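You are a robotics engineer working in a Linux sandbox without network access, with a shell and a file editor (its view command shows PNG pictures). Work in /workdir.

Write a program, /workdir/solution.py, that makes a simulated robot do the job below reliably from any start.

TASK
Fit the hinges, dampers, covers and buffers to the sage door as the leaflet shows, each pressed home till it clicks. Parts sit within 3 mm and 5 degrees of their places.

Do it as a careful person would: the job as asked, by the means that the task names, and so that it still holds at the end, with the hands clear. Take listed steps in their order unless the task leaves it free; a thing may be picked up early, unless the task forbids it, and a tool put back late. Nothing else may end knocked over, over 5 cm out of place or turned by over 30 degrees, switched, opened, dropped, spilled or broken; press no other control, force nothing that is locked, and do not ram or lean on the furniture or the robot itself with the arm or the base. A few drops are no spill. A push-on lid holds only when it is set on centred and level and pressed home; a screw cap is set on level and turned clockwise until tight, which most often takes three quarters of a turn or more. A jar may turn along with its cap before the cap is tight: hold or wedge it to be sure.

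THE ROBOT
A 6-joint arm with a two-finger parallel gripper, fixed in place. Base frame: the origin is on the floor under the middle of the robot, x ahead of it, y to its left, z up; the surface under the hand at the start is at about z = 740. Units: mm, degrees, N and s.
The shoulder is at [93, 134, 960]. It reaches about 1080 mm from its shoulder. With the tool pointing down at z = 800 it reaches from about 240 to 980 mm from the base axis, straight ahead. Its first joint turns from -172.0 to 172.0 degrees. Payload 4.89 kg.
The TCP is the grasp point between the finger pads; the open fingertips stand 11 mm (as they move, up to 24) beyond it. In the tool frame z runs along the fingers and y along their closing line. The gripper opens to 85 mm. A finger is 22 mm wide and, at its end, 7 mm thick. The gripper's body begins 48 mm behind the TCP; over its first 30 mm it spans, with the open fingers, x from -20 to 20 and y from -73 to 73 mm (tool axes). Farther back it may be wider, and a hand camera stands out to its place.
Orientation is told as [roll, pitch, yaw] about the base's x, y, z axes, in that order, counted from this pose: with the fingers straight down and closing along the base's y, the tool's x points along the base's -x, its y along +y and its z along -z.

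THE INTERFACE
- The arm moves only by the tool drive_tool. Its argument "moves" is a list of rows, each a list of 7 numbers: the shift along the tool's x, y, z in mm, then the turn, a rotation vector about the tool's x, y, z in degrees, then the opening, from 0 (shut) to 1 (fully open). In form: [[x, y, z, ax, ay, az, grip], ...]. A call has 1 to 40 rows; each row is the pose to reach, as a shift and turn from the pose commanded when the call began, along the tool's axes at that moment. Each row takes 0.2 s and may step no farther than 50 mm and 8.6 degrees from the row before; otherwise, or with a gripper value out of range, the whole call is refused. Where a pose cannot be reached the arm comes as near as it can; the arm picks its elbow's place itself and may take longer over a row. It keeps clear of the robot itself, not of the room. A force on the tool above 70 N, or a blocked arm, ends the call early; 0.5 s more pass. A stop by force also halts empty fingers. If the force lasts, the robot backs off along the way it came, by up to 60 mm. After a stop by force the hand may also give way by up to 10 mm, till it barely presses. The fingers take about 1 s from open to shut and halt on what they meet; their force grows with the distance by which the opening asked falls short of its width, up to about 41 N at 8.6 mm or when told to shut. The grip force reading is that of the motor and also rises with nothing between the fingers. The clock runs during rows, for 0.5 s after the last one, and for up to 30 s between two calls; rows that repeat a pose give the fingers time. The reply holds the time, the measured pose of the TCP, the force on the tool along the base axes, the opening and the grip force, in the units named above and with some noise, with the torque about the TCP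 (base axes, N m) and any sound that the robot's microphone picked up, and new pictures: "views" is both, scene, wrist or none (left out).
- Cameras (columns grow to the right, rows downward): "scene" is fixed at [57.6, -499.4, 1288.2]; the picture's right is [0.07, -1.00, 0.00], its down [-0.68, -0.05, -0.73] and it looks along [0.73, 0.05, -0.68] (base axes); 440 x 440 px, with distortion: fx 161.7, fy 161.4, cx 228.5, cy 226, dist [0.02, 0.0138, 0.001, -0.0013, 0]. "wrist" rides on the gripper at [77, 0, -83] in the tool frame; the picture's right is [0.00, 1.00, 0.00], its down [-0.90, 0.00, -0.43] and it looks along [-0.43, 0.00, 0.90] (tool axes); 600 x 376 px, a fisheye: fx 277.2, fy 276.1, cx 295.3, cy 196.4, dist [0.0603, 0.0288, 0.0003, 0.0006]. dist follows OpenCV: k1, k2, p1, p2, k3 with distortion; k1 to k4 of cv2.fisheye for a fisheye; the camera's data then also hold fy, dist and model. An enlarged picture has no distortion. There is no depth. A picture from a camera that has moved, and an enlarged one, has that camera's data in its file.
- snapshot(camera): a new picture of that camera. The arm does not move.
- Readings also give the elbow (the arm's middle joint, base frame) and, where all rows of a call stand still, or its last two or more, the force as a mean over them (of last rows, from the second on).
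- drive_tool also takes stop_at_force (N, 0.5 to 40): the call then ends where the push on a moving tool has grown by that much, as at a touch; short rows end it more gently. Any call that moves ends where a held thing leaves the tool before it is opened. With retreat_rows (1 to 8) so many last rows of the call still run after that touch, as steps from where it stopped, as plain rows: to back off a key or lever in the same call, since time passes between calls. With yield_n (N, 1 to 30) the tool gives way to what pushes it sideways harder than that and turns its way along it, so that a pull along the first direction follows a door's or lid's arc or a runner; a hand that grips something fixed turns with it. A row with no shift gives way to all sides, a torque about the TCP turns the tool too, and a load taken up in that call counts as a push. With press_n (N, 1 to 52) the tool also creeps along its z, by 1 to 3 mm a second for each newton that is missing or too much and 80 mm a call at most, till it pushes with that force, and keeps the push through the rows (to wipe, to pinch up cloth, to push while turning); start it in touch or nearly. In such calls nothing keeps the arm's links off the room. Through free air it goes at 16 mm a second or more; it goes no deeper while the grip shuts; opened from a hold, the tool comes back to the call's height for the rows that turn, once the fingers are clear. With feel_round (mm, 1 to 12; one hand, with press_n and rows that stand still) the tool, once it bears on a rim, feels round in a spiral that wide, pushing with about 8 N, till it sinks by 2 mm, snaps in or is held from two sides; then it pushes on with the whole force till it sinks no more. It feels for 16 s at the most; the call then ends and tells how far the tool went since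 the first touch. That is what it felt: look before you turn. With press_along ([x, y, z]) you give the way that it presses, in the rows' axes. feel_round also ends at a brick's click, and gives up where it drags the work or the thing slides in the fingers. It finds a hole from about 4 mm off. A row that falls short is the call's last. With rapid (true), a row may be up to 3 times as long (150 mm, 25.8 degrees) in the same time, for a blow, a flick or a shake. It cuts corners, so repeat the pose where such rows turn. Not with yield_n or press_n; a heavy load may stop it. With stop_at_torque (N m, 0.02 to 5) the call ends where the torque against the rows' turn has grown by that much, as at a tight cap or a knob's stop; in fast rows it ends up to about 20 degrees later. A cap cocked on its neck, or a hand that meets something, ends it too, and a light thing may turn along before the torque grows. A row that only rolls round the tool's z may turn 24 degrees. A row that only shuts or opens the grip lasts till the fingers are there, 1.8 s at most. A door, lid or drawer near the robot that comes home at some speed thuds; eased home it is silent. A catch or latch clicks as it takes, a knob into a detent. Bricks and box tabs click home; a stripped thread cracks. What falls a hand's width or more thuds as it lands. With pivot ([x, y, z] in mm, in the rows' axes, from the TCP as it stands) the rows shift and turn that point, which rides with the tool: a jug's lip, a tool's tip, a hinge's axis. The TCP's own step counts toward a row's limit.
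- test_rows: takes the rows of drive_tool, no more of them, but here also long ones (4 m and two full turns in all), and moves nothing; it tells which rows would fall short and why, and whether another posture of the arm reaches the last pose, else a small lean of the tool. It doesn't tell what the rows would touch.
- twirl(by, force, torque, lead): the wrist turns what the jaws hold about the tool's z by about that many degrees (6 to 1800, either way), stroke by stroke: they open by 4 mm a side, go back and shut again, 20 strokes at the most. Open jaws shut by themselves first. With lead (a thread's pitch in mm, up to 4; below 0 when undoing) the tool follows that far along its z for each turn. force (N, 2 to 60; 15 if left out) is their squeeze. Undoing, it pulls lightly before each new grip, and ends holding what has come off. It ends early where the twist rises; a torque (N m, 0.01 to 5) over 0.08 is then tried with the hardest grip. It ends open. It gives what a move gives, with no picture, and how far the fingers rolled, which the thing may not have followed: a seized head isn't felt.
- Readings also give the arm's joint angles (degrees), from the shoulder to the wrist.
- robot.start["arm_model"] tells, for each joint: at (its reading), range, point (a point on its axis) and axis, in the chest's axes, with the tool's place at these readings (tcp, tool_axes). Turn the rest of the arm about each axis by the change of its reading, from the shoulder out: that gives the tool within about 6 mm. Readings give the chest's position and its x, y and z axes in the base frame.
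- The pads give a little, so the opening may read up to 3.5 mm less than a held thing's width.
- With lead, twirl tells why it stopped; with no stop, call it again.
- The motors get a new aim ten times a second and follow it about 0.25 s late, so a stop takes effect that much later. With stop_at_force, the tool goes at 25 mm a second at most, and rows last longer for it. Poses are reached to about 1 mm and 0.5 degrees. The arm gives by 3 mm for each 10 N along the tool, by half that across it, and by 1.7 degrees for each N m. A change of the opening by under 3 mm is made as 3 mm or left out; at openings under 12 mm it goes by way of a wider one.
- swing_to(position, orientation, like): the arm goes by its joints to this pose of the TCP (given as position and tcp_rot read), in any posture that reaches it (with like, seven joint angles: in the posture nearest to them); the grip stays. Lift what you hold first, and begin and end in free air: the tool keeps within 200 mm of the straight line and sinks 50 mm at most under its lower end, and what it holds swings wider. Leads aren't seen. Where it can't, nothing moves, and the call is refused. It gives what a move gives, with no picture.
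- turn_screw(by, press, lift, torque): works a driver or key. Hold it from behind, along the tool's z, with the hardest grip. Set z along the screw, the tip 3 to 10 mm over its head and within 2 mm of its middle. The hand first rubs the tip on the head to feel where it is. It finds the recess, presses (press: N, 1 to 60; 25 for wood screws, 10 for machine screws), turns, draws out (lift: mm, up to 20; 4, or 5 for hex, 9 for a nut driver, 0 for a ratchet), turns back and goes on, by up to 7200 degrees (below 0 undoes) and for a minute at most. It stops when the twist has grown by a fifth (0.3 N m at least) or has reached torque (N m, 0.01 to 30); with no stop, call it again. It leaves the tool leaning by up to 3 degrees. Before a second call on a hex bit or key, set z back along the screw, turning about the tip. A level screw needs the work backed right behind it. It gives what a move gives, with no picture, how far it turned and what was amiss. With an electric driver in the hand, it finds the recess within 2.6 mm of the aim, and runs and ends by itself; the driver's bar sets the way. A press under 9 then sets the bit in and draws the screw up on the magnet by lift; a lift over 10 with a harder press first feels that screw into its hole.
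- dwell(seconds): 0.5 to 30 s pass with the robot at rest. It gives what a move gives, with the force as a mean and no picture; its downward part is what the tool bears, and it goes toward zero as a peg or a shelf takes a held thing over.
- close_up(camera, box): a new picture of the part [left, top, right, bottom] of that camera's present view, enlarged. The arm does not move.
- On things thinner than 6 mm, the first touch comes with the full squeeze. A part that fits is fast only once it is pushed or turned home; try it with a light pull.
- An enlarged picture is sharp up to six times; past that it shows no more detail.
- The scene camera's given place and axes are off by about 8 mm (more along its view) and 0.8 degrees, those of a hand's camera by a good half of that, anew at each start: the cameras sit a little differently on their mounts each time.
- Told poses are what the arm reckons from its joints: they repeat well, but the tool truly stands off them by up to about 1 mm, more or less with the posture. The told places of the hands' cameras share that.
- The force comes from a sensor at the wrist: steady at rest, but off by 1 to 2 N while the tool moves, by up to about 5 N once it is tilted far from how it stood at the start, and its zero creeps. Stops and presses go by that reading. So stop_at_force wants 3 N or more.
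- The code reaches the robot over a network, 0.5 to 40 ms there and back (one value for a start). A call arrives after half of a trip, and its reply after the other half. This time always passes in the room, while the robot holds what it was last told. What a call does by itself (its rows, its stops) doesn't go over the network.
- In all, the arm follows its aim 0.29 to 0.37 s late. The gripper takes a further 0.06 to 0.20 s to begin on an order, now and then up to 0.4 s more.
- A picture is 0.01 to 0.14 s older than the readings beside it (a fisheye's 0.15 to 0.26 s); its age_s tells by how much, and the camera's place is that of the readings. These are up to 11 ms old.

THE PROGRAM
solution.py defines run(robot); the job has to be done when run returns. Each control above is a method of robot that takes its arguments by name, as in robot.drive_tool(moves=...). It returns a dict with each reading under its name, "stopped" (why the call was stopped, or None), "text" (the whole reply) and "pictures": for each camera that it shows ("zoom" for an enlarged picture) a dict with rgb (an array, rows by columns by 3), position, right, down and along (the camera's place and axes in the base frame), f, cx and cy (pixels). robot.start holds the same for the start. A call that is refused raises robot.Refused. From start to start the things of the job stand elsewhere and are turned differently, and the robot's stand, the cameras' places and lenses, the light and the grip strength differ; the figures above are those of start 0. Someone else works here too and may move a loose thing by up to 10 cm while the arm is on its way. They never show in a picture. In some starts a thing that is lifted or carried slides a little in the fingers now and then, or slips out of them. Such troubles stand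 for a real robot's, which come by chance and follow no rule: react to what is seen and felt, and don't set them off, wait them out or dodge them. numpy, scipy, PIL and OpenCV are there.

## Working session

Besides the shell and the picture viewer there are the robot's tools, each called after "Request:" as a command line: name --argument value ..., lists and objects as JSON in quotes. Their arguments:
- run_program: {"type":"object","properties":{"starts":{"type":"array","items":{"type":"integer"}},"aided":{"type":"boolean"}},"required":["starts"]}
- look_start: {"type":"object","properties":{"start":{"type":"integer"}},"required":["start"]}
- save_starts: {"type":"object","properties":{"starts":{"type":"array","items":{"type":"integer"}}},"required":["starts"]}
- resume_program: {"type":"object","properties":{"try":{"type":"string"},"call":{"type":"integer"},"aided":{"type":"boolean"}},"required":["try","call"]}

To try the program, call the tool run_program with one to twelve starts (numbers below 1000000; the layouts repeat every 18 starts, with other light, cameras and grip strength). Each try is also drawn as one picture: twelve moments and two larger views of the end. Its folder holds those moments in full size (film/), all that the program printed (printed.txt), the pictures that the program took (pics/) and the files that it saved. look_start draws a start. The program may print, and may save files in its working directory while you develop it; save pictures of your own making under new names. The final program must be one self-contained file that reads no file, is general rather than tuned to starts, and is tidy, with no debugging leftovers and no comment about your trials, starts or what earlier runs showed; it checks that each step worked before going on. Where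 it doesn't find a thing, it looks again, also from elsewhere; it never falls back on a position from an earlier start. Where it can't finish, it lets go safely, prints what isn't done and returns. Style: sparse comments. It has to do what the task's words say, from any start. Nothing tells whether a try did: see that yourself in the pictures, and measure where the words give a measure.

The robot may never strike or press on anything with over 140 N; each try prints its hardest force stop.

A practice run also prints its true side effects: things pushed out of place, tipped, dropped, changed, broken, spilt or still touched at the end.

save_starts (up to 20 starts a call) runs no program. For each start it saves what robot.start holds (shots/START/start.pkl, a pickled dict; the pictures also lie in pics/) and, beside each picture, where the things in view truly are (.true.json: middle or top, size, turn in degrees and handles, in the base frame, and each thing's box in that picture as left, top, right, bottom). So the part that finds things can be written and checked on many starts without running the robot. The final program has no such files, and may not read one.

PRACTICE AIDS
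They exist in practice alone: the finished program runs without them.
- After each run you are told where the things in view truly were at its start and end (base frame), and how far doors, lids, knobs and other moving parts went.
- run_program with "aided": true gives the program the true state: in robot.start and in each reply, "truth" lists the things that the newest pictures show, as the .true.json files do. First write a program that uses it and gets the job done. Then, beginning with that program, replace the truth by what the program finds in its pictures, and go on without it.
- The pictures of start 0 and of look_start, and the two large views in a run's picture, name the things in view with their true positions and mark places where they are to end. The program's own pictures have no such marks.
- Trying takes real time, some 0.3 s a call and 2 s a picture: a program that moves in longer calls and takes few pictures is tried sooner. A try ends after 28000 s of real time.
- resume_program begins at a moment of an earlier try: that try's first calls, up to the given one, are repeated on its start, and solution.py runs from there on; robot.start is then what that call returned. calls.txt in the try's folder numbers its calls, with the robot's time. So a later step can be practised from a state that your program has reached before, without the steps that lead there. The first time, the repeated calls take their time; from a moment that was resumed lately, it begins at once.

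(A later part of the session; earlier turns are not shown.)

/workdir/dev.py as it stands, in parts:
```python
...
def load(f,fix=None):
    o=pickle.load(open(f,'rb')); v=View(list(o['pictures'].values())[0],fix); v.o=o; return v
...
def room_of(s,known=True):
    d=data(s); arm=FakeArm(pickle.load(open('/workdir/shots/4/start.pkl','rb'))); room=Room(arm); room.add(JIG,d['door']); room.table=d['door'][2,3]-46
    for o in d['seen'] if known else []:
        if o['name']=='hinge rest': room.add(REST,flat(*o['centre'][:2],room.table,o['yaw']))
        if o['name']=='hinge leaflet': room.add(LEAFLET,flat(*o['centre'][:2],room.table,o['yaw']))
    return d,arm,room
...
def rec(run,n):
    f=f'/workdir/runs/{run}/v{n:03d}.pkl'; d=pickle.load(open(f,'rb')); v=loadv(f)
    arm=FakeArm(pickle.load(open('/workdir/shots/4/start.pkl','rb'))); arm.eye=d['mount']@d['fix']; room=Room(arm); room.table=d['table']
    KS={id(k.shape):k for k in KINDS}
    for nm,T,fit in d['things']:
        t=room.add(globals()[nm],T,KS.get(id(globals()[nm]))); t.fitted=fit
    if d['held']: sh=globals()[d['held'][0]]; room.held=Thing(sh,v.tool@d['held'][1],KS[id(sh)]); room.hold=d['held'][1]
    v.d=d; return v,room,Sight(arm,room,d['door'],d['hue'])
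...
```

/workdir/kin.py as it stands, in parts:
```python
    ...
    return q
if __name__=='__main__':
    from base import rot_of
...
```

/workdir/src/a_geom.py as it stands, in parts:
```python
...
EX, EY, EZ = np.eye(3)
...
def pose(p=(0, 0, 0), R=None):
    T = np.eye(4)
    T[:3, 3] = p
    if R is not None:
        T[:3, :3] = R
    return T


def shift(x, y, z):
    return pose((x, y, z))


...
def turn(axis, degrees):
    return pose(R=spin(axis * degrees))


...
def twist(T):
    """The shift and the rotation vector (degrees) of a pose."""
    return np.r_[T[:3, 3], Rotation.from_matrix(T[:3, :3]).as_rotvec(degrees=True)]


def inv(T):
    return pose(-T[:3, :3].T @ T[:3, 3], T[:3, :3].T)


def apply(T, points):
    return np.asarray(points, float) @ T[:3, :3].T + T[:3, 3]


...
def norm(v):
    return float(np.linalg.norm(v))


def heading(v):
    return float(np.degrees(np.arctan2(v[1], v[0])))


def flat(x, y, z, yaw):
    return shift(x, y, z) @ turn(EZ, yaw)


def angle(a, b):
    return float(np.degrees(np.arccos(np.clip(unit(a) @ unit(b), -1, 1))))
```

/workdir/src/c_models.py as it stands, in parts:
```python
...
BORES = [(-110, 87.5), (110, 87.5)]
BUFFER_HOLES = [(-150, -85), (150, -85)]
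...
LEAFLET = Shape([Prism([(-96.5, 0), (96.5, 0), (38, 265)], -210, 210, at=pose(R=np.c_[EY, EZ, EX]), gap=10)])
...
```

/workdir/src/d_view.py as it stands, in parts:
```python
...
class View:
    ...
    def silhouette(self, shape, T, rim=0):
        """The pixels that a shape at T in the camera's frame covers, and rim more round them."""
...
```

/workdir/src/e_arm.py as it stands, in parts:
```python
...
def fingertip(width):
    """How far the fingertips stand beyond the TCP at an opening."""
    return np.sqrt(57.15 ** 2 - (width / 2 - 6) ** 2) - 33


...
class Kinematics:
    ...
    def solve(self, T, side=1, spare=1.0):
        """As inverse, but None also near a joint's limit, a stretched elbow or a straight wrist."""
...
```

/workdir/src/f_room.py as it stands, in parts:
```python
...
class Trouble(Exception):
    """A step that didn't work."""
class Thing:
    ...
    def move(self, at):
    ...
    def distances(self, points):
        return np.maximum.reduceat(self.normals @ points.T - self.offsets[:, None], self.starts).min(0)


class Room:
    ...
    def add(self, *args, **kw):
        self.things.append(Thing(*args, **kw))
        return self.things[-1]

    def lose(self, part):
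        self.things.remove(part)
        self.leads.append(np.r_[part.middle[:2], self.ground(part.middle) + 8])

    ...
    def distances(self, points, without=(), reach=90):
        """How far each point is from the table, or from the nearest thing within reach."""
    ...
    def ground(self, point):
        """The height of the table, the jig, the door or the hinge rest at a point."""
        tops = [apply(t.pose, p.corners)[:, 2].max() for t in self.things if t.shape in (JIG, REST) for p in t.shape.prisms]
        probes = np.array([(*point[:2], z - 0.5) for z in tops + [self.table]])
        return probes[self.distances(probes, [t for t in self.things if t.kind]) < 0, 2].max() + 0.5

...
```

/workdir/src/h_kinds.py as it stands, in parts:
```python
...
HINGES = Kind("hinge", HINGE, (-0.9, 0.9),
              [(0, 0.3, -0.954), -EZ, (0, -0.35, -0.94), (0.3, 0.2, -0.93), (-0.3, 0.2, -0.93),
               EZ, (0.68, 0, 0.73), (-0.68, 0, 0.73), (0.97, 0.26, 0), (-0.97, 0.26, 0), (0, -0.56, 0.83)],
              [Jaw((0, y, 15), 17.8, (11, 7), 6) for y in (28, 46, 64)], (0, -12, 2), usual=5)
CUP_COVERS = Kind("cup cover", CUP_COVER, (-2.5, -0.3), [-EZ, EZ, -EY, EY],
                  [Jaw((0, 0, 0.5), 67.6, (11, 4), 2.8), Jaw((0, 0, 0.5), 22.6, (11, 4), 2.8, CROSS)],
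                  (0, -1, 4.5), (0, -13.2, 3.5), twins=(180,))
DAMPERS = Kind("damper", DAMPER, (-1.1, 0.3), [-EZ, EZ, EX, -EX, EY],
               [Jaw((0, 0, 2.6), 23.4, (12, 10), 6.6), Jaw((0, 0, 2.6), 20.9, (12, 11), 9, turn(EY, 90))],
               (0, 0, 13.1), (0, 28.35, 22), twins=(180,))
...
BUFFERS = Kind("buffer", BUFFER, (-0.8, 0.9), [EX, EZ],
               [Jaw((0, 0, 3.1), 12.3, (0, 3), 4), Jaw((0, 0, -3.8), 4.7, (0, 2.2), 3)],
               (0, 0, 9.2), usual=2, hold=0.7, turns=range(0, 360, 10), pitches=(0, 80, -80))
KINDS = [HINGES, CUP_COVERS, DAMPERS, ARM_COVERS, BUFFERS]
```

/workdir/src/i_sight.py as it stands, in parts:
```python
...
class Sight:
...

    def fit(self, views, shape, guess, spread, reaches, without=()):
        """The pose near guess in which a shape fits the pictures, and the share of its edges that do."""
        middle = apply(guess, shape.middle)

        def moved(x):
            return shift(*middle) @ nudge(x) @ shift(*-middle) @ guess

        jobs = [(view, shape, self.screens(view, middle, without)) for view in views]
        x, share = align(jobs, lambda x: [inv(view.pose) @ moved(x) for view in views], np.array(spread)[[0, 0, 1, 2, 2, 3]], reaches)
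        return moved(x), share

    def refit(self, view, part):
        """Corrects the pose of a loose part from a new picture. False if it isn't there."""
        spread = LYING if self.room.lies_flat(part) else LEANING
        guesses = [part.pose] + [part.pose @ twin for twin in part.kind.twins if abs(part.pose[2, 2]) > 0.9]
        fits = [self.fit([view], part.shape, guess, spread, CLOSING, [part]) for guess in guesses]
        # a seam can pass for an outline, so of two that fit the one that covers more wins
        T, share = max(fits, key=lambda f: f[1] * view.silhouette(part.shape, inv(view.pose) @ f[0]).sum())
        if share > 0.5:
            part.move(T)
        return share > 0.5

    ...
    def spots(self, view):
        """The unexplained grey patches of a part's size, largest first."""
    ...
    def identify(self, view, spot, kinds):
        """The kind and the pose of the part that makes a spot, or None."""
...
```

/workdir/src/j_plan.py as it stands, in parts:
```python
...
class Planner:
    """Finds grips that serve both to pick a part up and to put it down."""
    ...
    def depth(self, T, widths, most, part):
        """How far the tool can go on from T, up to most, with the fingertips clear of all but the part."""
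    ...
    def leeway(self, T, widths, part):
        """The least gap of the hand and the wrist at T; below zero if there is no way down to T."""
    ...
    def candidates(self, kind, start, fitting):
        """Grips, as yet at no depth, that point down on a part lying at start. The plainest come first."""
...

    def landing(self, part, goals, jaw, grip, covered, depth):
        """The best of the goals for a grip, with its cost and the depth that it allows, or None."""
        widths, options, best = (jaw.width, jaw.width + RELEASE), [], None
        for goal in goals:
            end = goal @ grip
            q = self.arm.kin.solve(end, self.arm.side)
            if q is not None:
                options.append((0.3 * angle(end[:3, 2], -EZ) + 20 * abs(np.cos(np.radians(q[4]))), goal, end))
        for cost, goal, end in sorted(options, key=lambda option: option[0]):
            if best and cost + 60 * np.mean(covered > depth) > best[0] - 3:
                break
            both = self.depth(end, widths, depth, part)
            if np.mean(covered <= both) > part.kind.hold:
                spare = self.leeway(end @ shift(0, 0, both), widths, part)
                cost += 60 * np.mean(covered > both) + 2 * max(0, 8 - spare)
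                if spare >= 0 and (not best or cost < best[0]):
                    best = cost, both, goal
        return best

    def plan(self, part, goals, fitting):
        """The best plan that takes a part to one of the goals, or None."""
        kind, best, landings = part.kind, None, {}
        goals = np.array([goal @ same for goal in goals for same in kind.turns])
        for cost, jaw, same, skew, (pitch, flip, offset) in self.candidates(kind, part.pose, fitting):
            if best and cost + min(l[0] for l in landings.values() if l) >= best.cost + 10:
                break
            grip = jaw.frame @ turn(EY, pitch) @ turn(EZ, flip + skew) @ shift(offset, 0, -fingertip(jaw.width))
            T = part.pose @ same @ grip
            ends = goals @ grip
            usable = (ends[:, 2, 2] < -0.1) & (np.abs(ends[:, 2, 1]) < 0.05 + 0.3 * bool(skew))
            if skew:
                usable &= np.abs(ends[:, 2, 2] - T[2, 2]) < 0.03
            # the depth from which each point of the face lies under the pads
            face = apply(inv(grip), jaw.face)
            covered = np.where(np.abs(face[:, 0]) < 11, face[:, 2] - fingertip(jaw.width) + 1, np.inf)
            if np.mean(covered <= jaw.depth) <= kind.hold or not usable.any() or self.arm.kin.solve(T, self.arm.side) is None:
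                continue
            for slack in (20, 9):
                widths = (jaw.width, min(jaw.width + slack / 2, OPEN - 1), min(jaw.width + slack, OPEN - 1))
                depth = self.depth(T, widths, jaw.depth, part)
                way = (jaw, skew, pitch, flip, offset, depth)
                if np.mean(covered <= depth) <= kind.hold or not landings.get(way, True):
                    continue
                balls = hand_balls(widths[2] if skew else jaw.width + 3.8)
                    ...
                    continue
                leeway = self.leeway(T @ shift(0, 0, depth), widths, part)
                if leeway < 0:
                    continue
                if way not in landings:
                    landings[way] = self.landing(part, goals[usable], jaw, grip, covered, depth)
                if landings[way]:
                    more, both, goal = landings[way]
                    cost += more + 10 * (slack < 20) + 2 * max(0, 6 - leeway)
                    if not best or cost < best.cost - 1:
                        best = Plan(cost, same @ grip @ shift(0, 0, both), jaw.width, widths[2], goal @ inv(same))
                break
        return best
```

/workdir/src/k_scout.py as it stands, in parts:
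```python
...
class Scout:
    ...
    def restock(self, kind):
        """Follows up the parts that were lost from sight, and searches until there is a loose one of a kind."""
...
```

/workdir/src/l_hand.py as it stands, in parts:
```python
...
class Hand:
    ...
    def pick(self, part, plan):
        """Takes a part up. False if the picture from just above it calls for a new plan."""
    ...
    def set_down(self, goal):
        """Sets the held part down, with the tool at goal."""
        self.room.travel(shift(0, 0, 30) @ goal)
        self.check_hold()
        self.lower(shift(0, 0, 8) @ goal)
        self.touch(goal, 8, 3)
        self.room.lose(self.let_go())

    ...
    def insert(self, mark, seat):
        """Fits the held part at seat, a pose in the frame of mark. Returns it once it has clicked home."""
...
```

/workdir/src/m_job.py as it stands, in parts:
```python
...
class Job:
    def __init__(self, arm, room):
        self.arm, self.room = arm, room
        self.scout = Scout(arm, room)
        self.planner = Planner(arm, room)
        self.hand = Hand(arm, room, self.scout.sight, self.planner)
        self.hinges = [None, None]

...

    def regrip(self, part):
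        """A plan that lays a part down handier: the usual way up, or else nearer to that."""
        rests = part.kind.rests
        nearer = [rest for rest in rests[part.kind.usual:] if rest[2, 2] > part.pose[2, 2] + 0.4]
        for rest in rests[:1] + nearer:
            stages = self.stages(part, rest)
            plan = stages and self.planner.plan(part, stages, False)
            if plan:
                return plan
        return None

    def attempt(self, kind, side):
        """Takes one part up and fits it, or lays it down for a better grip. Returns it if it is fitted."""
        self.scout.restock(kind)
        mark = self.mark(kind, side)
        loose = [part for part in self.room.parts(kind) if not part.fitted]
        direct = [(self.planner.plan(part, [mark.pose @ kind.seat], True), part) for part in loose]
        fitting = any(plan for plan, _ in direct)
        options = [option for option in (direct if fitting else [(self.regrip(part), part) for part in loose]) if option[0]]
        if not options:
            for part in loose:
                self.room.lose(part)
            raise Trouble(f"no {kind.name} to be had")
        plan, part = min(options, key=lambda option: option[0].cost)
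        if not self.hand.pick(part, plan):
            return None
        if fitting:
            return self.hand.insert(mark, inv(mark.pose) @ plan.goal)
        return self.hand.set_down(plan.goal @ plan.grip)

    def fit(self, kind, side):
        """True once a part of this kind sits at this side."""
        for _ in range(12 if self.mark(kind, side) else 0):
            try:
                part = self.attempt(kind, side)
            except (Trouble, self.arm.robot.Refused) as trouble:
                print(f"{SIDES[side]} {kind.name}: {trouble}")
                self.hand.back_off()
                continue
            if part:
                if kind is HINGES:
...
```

```bash
cd /workdir && export OMP_NUM_THREADS=1 && cat > /tmp/d2.py <<'E'
exec(open('/workdir/dev.py').read())
def getpart(run,n,kind):
    v,room,S=rec(run,n); f=S.take_stock if hasattr(S,'take_stock') else None
    sp=S.spots(v)[0]; m=S.identify(v,sp,[kind]); part=room.add(kind.shape,m[1],kind); return v,room,part
out={}
for run,n,kind in (('024_start8',34,CUP_COVERS),('024_start12',40,CUP_COVERS),('024_start5',46,DAMPERS)):
    v,room,part=getpart(run,n,kind); out[run]=(n,kind.name,part.pose)
    arm=room.arm; print(run,part.middle,norm(part.middle[:2]-arm.kin.base[:2]),'heading rel radial',heading(part.pose[:3,0])-heading(part.middle-arm.kin.base), 'door', apply(inv(v.d['door']),part.middle))
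    PL=Planner(arm,room); stats={}
    for cost,jaw,same,skew,(pitch,flip,offset) in PL.candidates(kind,part.pose,False):
        grip = jaw.frame @ turn(EY, pitch) @ turn(EZ, flip + skew) @ shift(offset, 0, -fingertip(jaw.width)); T=part.pose@same@grip
        if offset or skew: continue
        q=[arm.kin.solve(T,s) is not None for s in (1,-1)]
        if any(q):
            widths=(jaw.width,jaw.width+4.5,jaw.width+9); d=PL.depth(T,widths,jaw.depth,part)
            print('  ',jaw.width,pitch,flip,q,'depth',d,'leeway',round(PL.leeway(T@shift(0,0,d),widths,part),1) if d>-9 else None)
pickle.dump(out,open('/tmp/hard.pkl','wb'))
E
python /tmp/d2.py; python /tmp/p.py 8 12
```

```text
024_start8 [924.5  542.64 744.02] 1020.631113955014 heading rel radial -187.38972315689853 door [320.37 252.05 -42.04]
   22.6 -30 0 [True, False] depth -2.7 leeway 10.8
   22.6 -40 0 [True, False] depth -inf leeway None
   22.6 -50 0 [True, False] depth -inf leeway None
   22.6 -60 0 [True, False] depth -inf leeway None
   22.6 -70 0 [True, False] depth -inf leeway None
   22.6 -80 0 [True, False] depth -inf leeway None
   22.6 -70 180 [False, True] depth -inf leeway None
   22.6 -80 180 [False, True] depth -inf leeway None
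024_start12 [ 997.2  -320.27  743.81] 990.1576533730579 heading rel radial -33.95650626539978 door [371.28 212.04 -42.05]
   67.6 -40 0 [True, False] depth -inf leeway None
   67.6 -50 0 [True, False] depth -inf leeway None
   67.6 -60 0 [True, False] depth -inf leeway None
   67.6 -70 0 [True, False] depth -inf leeway None
   67.6 -40 180 [True, False] depth -inf leeway None
   22.6 30 0 [True, False] depth -2.7 leeway 10.8
   67.6 -50 180 [True, False] depth -inf leeway None
   22.6 40 0 [True, False] depth -inf leeway None
   67.6 -60 180 [True, False] depth -inf leeway None
   22.6 50 0 [True, False] depth -inf leeway None
   67.6 -70 180 [True, False] depth -inf leeway None
   22.6 60 0 [True, False] depth -inf leeway None
   22.6 30 180 [True, False] depth -2.7 leeway 10.8
   22.6 70 0 [True, False] depth -inf leeway None
   22.6 40 180 [True, False] depth -inf leeway None
   22.6 80 0 [False, True] depth -inf leeway None
   22.6 50 180 [True, False] depth -inf leeway None
   22.6 60 180 [True, False] depth -inf leeway None
   22.6 70 180 [True, False] depth -inf leeway None
   22.6 80 180 [True, False] depth -inf leeway None
024_start5 [ 887.39 -140.18  750.27] 838.9509279830902 heading rel radial -149.90416762113566 door [240.99 102.86 -35.5 ]
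   23.4 -180 0 [True, False] depth 6.6 leeway 5.6
   23.4 170 0 [True, False] depth 6.6 leeway 3.9
   23.4 -170 0 [True, False] depth 6.6 leeway 7.5
   23.4 160 0 [True, False] depth 6.6 leeway 1.8
   23.4 -160 0 [True, False] depth 6.6 leeway 9.4
   23.4 150 0 [True, False] depth 5.1 leeway -1
   23.4 -180 180 [True, False] depth 6.6 leeway 5.6
   23.4 140 0 [True, False] depth 3.5999999999999996 leeway -1
   23.4 170 180 [True, False] depth 6.6 leeway 3.9
   23.4 -170 180 [True, False] depth 6.6 leeway 7.5
   23.4 130 0 [True, False] depth 2.3499999999999996 leeway -1
   23.4 160 180 [True, False] depth 6.6 leeway 2.4
   23.4 -160 180 [True, False] depth 6.6 leeway 9.4
   23.4 120 0 [True, False] depth 0.8499999999999996 leeway -1
   23.4 150 180 [True, False] depth 5.1 leeway 1.9
   23.4 110 0 [True, True] depth -1.1500000000000004 leeway -1
   23.4 140 180 [True, False] depth 3.5999999999999996 leeway -1
   23.4 100 0 [True, True] depth -inf leeway None
   23.4 130 180 [True, False] depth 2.3499999999999996 leeway -1
   23.4 120 180 [True, False] depth 0.8499999999999996 leeway -1
   23.4 110 180 [True, True] depth -1.1500000000000004 leeway -1
   23.4 100 180 [True, True] depth -inf leeway None
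8 parts 9
8 hinge 0 [-482.   25.] r 959 stage cost 34 w 17.8 open 38 lean 13/13 grip [ 0.  15.1 28.4] 0.1
8 buffer 1 [-103. -145.] r 629 stage cost 82 w 4.7 open 25 lean 30/60 grip [-12.   14.3 -18.2] 7.1
12 parts 9
12 cup cover 0 [246. -98.] r 658 stage cost 49 w 22.6 open 43 lean 0/0 grip [ 0.   0.  21.6] 0.3
```

```bash
cd /workdir && cp -r src src_024 && python - <<'E'
import re
def sub(f,a,b):
    s=open(f).read(); assert s.count(a)==1,(f,a,s.count(a)); open(f,'w').write(s.replace(a,b))
sub('src/i_sight.py','''        # a seam can pass for an outline, so of two that fit the one that covers more wins
        T, share = max(fits, key=lambda f: f[1] * view.silhouette(part.shape, inv(view.pose) @ f[0]).sum())
''','''        # a seam can pass for an outline, so of two that fit the one that covers more wins
        scores = [share * view.silhouette(part.shape, inv(view.pose) @ T).sum() for T, share in fits]
        T, share = fits[np.argmax([1.03 * scores[0]] + scores[1:])]
''')
sub('src/j_plan.py','''        self.arm, self.room = arm, room

''','''        self.arm, self.room = arm, room
        self.failed = []  # poses of the tool at picks that came to nothing

''')
sub('src/j_plan.py','def landing(self, part, goals, jaw, grip, covered, depth):','def landing(self, part, goals, jaw, grip, covered, depth, hold):')
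sub('src/j_plan.py','if np.mean(covered <= both) > part.kind.hold:','if np.mean(covered <= both) > hold:')
sub('src/j_plan.py','''    def plan(self, part, goals, fitting):
        """The best plan that takes a part to one of the goals, or None."""
        kind, best, landings = part.kind, None, {}
''','''    def plan(self, part, goals, fitting, slight=False):
        """The best plan that takes a part to one of the goals, or None. A slight grip has less of it under the pads."""
        kind, best, landings = part.kind, None, {}
        hold = kind.hold * (0.4 if slight else 1)
''')
s=open('src/j_plan.py').read().replace('<= kind.hold or','<= hold or').replace('grip, covered, depth)\n','grip, covered, depth, hold)\n'); open('src/j_plan.py','w').write(s)
sub('src/j_plan.py','''                    cost += more + 10 * (slack < 20) + 2 * max(0, 6 - leeway)
''','''                    cost += more + 10 * (slack < 20) + 2 * max(0, 6 - leeway)
                    cost += 15 * sum(norm(twist(inv(T) @ F)) < 12 for F in self.failed)
''')
s=open('src/m_job.py').read()
a=s.index('    def regrip'); b=s.index('    def fit(')
s=s[:a]+'''    def regrip(self, part):
        """A plan that lays a part down handier: the usual way up, nearer to that, or at least on the door."""
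        kind = part.kind
        rests = kind.rests[:1] + [rest for rest in kind.rests[kind.usual:] if rest[2, 2] > part.pose[2, 2] + 0.4]
        present = min(kind.rests, key=lambda rest: min(norm((rest @ same)[2, :3] - part.pose[2, :3]) for same in kind.turns))
        tries = [(rest, False) for rest in rests]
        if norm(part.middle[:2] - self.scout.door[:2, 3]) > 75:
            tries += [(present, False), (present, True)]
        for rest, slight in tries + [(rest, True) for rest in rests]:
            stages = self.stages(part, rest)
            plan = stages and self.planner.plan(part, stages, False, slight)
            if plan:
                return plan
        return None

    def choose(self, kind, seat):
        """A plan for a loose part, the part, and whether the plan fits it. One that lies in the way comes first."""
        loose = [part for part in self.room.parts(kind) if not part.fitted]
        for parts in ([part for part in loose if part.distances(apply(seat, kind.shape.corners)).min() < 25], loose):
            for fitting in (True, False):
                options = [(self.planner.plan(part, [seat], True) if fitting else self.regrip(part), part) for part in parts]
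                if any(plan for plan, _ in options):
                    return *min((option for option in options if option[0]), key=lambda option: option[0].cost), fitting
        for part in loose:
            self.room.lose(part)
        raise Trouble(f"no {kind.name} to be had")

    def attempt(self, kind, side):
        """Takes one part up and fits it, or lays it down for a better grip. Returns it if it is fitted."""
        self.scout.restock(kind)
        mark = self.mark(kind, side)
        plan, part, fitting = self.choose(kind, mark.pose @ kind.seat)
        grip = part.pose @ plan.grip
        try:
            if not self.hand.pick(part, plan):
                return None
            if fitting:
                return self.hand.insert(mark, inv(mark.pose) @ plan.goal)
            return self.hand.set_down(plan.goal @ plan.grip)
        except Trouble:
            self.planner.failed.append(grip)
            raise

'''+s[b:]
open('src/m_job.py','w').write(s)
E
cat > /tmp/mc.py <<'E'
exec(open('/workdir/dev.py').read())
import types
def job_of(room,door):
    j=Job.__new__(Job); j.arm=room.arm; j.room=room; j.planner=Planner(room.arm,room); j.scout=types.SimpleNamespace(door=door); return j
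def seat_of(door,kind,i):
    return door@shift(*BUFFER_HOLES[i],0) if kind is BUFFERS else door@shift(*BORES[i],0)@kind.seat
def chain(j,part,seat,verbose=False):
    steps=[]
    for k in range(6):
        t0=time.time()
        try: plan,p,fitting=j.choose(part.kind,seat)
        except Trouble: return False,steps+[f'NONE({time.time()-t0:.0f}s)']
        T=part.pose@plan.grip; E=plan.goal@plan.grip
        steps.append(f"{'fit' if fitting else 'stage'}[w{plan.width} {angle(T[:3,2],-EZ):.0f}/{angle(E[:3,2],-EZ):.0f} c{plan.cost:.0f} {time.time()-t0:.0f}s]")
        if fitting: j.room.things.remove(part); return True,steps
        part.move(plan.goal)
    j.room.things.remove(part); return False,steps
if __name__=='__main__' and sys.argv[1]=='hard':
    K={k.name:k for k in KINDS}
    for run,(n,kn,T) in pickle.load(open('/tmp/hard.pkl','rb')).items():
        v,room,S=rec(run,n); j=job_of(room,v.d['door']); part=room.add(K[kn].shape,T,K[kn]); print(run,chain(j,part,seat_of(v.d['door'],K[kn],1)))
elif __name__=='__main__':
    kind=KINDS[int(sys.argv[1])]; rng=np.random.default_rng(int(sys.argv[3]) if len(sys.argv)>3 else 0); ok=0; N=int(sys.argv[2])
    for it in range(N):
        s=int(rng.integers(18)); d,arm,room=room_of(s); door=d['door']; j=job_of(room,door)
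        for t in room.things:
            if t.shape is LEAFLET: t.doubt=8; t.move(t.pose)
        i=int(rng.integers(2))
        for k in KINDS[:KINDS.index(kind)+1]:
            for side in (0,1):
                if k is not kind or side<i: room.add(k.shape,seat_of(door,k,side),k).fitted=True
        ri=int(rng.integers(len(kind.rests))) if kind is not HINGES else int(rng.choice([0,5,6,7,8,9,10]))
        while True:
            p=apply(door,[rng.uniform(-450,450),rng.uniform(-250,220),0]); z=room.ground(p)
            T=flat(p[0],p[1],z,rng.uniform(0,360))@kind.rests[ri]
            if room.distances(apply(T,kind.shape.corners)).min()>-0.3 and norm(p[:2]-[60,0])<1000: break
        part=room.add(kind.shape,T,kind); at=apply(inv(door),part.middle).round(); r=norm(p[:2]-[60,0])
        good,steps=chain(j,part,seat_of(door,kind,i)); ok+=good
        if not good or len(steps)>3 or os.environ.get('V'): print('OK ' if good else 'BAD',s,i,'rest',ri,at,f'r{r:.0f} yaw {heading((inv(door)@T)[:3,0]):.0f}',*steps,flush=True)
    print(kind.name,ok,'of',N)
E
export OMP_NUM_THREADS=1; python /tmp/mc.py hard; (timeout 500 python /tmp/mc.py 1 60 > /tmp/mc1.txt &  timeout 500 python /tmp/mc.py 2 60 > /tmp/mc2.txt; wait); cat /tmp/mc1.txt /tmp/mc2.txt
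```

```text
024_start8 (True, ['stage[w22.6 30/30 c97 0s]', 'fit[w67.6 0/0 c29 0s]'])
024_start12 (True, ['stage[w67.6 40/40 c91 0s]', 'fit[w67.6 0/0 c27 0s]'])
024_start5 (False, ['stage[w23.4 0/0 c25 0s]', 'NONE(1s)'])
OK  10 1 rest 1 [-448.  153.  -42.] r852 yaw 102 stage[w67.6 0/0 c24 0s] stage[w67.6 30/60 c93 1s] stage[w67.6 40/50 c90 1s] fit[w67.6 0/0 c27 0s]
OK  1 0 rest 1 [-425. -192.  -42.] r649 yaw -74 stage[w67.6 0/0 c24 0s] stage[w67.6 40/50 c93 1s] stage[w67.6 40/50 c90 1s] fit[w67.6 0/0 c27 0s]
OK  14 1 rest 1 [135.  74.   4.] r749 yaw -130 stage[w67.6 0/0 c24 1s] stage[w67.6 30/60 c102 1s] stage[w67.6 30/60 c116 1s] fit[w67.6 0/0 c27 0s]
BAD 16 0 rest 3 [-121. -200.  -35.] r547 yaw -43 stage[w67.6 0/0 c27 0s] NONE(0s)
BAD 16 1 rest 3 [404. -34. -35.] r689 yaw 3 stage[w67.6 0/0 c27 0s] NONE(0s)
OK  7 0 rest 1 [257. -55. -42.] r591 yaw -6 stage[w22.6 0/0 c49 0s] stage[w67.6 40/50 c92 1s] stage[w67.6 40/50 c89 1s] fit[w67.6 0/0 c27 0s]
BAD 2 1 rest 3 [-338. -114.  -35.] r711 yaw -59 stage[w67.6 0/0 c38 0s] NONE(0s)
OK  8 0 rest 1 [114. 201. -42.] r944 yaw 178 stage[w67.6 10/10 c49 0s] stage[w67.6 30/60 c102 0s] stage[w67.6 30/60 c120 0s] fit[w67.6 0/0 c27 0s]
OK  7 0 rest 1 [ 248. -105.  -42.] r540 yaw -173 stage[w22.6 0/0 c49 0s] stage[w67.6 40/50 c92 0s] stage[w67.6 40/50 c89 0s] fit[w67.6 0/0 c27 0s]
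BAD 11 1 rest 3 [-300.  -64.  -35.] r742 yaw 13 stage[w67.6 0/0 c29 0s] NONE(0s)
OK  0 1 rest 1 [-162. -162.  -42.] r595 yaw 17 stage[w67.6 0/0 c33 1s] stage[w67.6 30/60 c97 1s] stage[w67.6 30/60 c110 0s] fit[w67.6 0/0 c27 0s]
BAD 5 0 rest 2 [-393.   91.  -23.] r953 yaw 122 NONE(0s)
OK  6 0 rest 1 [336. -28. -42.] r641 yaw 59 stage[w67.6 0/0 c24 0s] stage[w67.6 30/60 c92 0s] stage[w67.6 40/50 c89 0s] fit[w67.6 0/0 c27 0s]
BAD 2 1 rest 3 [-335. -215.  -35.] r633 yaw 115 stage[w67.6 0/0 c27 0s] NONE(0s)
BAD 16 0 rest 3 [ 156. -101.   11.] r575 yaw -14 stage[w67.6 0/0 c27 0s] NONE(0s)
OK  9 0 rest 1 [271. -24. -42.] r673 yaw 23 stage[w67.6 0/0 c30 1s] stage[w67.6 30/60 c102 1s] stage[w67.6 30/60 c116 1s] fit[w67.6 0/0 c27 0s]
OK  12 1 rest 1 [-372.   83.  -30.] r911 yaw 14 stage[w67.6 0/0 c35 0s] stage[w67.6 30/60 c101 1s] stage[w67.6 30/60 c119 0s] fit[w67.6 0/0 c27 0s]
BAD 14 1 rest 3 [-124.  -54.   11.] r661 yaw -75 stage[w67.6 0/0 c27 0s] NONE(0s)
OK  11 1 rest 1 [327.  80. -42.] r807 yaw 151 stage[w67.6 0/0 c39 0s] stage[w67.6 30/60 c117 1s] stage[w67.6 50/40 c99 1s] fit[w67.6 0/0 c27 0s]
BAD 9 0 rest 3 [  64. -206.  -35.] r471 yaw -129 stage[w67.6 0/0 c27 0s] NONE(0s)
OK  16 0 rest 1 [-340.  189.  -42.] r993 yaw -24 stage[w22.6 30/30 c96 0s] stage[w67.6 30/60 c105 1s] stage[w67.6 30/60 c121 0s] fit[w67.6 0/0 c27 0s]
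BAD 8 0 rest 3 [357.  24. -35.] r811 yaw 59 stage[w67.6 0/0 c27 0s] NONE(0s)
OK  7 0 rest 1 [-278.  156.  -42.] r868 yaw -67 stage[w67.6 0/0 c24 0s] stage[w67.6 40/50 c92 0s] stage[w67.6 40/50 c89 0s] fit[w67.6 0/0 c27 0s]
OK  11 1 rest 1 [  11. -239.  -42.] r462 yaw 104 stage[w67.6 0/0 c24 1s] stage[w67.6 30/60 c102 1s] stage[w67.6 30/60 c120 1s] fit[w67.6 0/0 c27 0s]
cup cover 50 of 60
BAD 15 1 rest 2 [-413. -242.  -34.] r599 yaw 113 stage[w20.9 0/0 c45 0s] NONE(0s)
BAD 14 1 rest 3 [-292.  156.  -34.] r919 yaw -165 stage[w20.9 10/10 c58 0s] NONE(0s)
BAD 1 0 rest 2 [-425. -192.  -34.] r649 yaw 16 stage[w20.9 0/0 c45 0s] NONE(0s)
BAD 7 1 rest 3 [104. -70.  12.] r555 yaw -1 stage[w20.9 0/0 c45 0s] NONE(0s)
OK  14 1 rest 1 [-328.   89.  -23.] r877 yaw -81 stage[w23.4 0/0 c146 0s] stage[w23.4 40/50 c84 0s] stage[w23.4 50/40 c67 1s] fit[w23.4 0/0 c34 0s]
BAD 12 0 rest 1 [-13. 168. -35.] r895 yaw 66 stage[w23.4 0/0 c38 0s] NONE(1s)
BAD 9 0 rest 3 [-160.   29.   12.] r751 yaw 122 stage[w20.9 0/0 c45 0s] NONE(0s)
BAD 16 1 rest 3 [-368.   23.  -22.] r870 yaw 108 stage[w20.9 0/0 c45 0s] NONE(0s)
BAD 4 1 rest 3 [-355.   46.  -22.] r839 yaw -26 NONE(0s)
BAD 7 0 rest 2 [446. 196. -34.] r890 yaw -14 stage[w20.9 0/0 c45 0s] NONE(0s)
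BAD 17 1 rest 3 [-2. -1.  6.] r623 yaw -77 NONE(0s)
OK  1 0 rest 1 [190. 188. -35.] r844 yaw 86 stage[w23.4 0/0 c33 0s] stage[w23.4 50/40 c69 1s] stage[w23.4 50/40 c68 0s] fit[w23.4 0/0 c34 0s]
BAD 13 0 rest 3 [385. 205. -34.] r862 yaw 5 stage[w20.9 0/0 c45 0s] NONE(0s)
BAD 16 0 rest 3 [232.  -9. -34.] r671 yaw -25 stage[w20.9 0/0 c63 0s] NONE(0s)
BAD 4 0 rest 2 [-390.  -88.  -34.] r760 yaw -25 stage[w20.9 0/0 c56 0s] NONE(0s)
BAD 4 1 rest 2 [279.  13. -34.] r651 yaw -76 stage[w20.9 0/0 c45 0s] NONE(0s)
BAD 8 0 rest 2 [114. 201. -34.] r944 yaw -92 stage[w20.9 10/10 c65 0s] NONE(0s)
BAD 14 0 rest 2 [ 85. 149. -25.] r823 yaw -128 NONE(1s)
BAD 4 1 rest 2 [182. 194. -34.] r819 yaw -134 stage[w20.9 0/0 c58 0s] NONE(0s)
BAD 5 0 rest 2 [ 248. -105.  -34.] r637 yaw -83 stage[w20.9 0/0 c48 0s] NONE(0s)
BAD 10 1 rest 3 [-286.  164.  -34.] r810 yaw -67 stage[w20.9 0/0 c45 0s] NONE(0s)
BAD 5 0 rest 3 [413. 185. -34.] r962 yaw -91 stage[w20.9 20/20 c63 0s] NONE(0s)
BAD 11 1 rest 4 [-323.   65.  -15.] r865 yaw -58 stage[w23.4 0/0 c48 1s] NONE(1s)
BAD 1 1 rest 3 [430.  27. -34.] r775 yaw 70 stage[w20.9 0/0 c45 0s] NONE(0s)
OK  14 0 rest 1 [-274.   22.  -35.] r791 yaw -53 stage[w23.4 10/10 c108 1s] stage[w23.4 40/50 c84 0s] stage[w23.4 50/40 c67 1s] fit[w23.4 0/0 c34 0s]
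BAD 12 1 rest 4 [-385.  -15.  -27.] r832 yaw -2 stage[w23.4 0/0 c27 0s] NONE(0s)
BAD 5 0 rest 3 [371. 110. -34.] r878 yaw -31 stage[w20.9 0/0 c45 0s] NONE(0s)
BAD 8 0 rest 3 [-36. -11.   6.] r742 yaw -121 NONE(0s)
BAD 12 1 rest 1 [-372.   83.  -23.] r911 yaw 14 stage[w23.4 0/0 c24 0s] NONE(1s)
BAD 14 1 rest 3 [-124.  -54.   12.] r661 yaw -165 stage[w20.9 0/0 c45 0s] NONE(0s)
BAD 7 0 rest 0 [183. 136. -26.] r765 yaw 84 stage[w23.4 10/10 c115 0s] stage[w23.4 0/0 c39 0s] stage[w23.4 0/0 c39 0s] stage[w23.4 0/0 c39 0s] stage[w23.4 0/0 c39 0s] stage[w23.4 0/0 c39 0s]
BAD 7 0 rest 3 [  64. -206.  -34.] r420 yaw 141 stage[w20.9 0/0 c45 0s] NONE(0s)
BAD 16 0 rest 2 [-340.  189.  -34.] r993 yaw 66 stage[w20.9 40/40 c84 0s] NONE(0s)
BAD 2 1 rest 3 [293.   0. -34.] r702 yaw -67 stage[w20.9 0/0 c45 0s] NONE(0s)
damper 29 of 60
```

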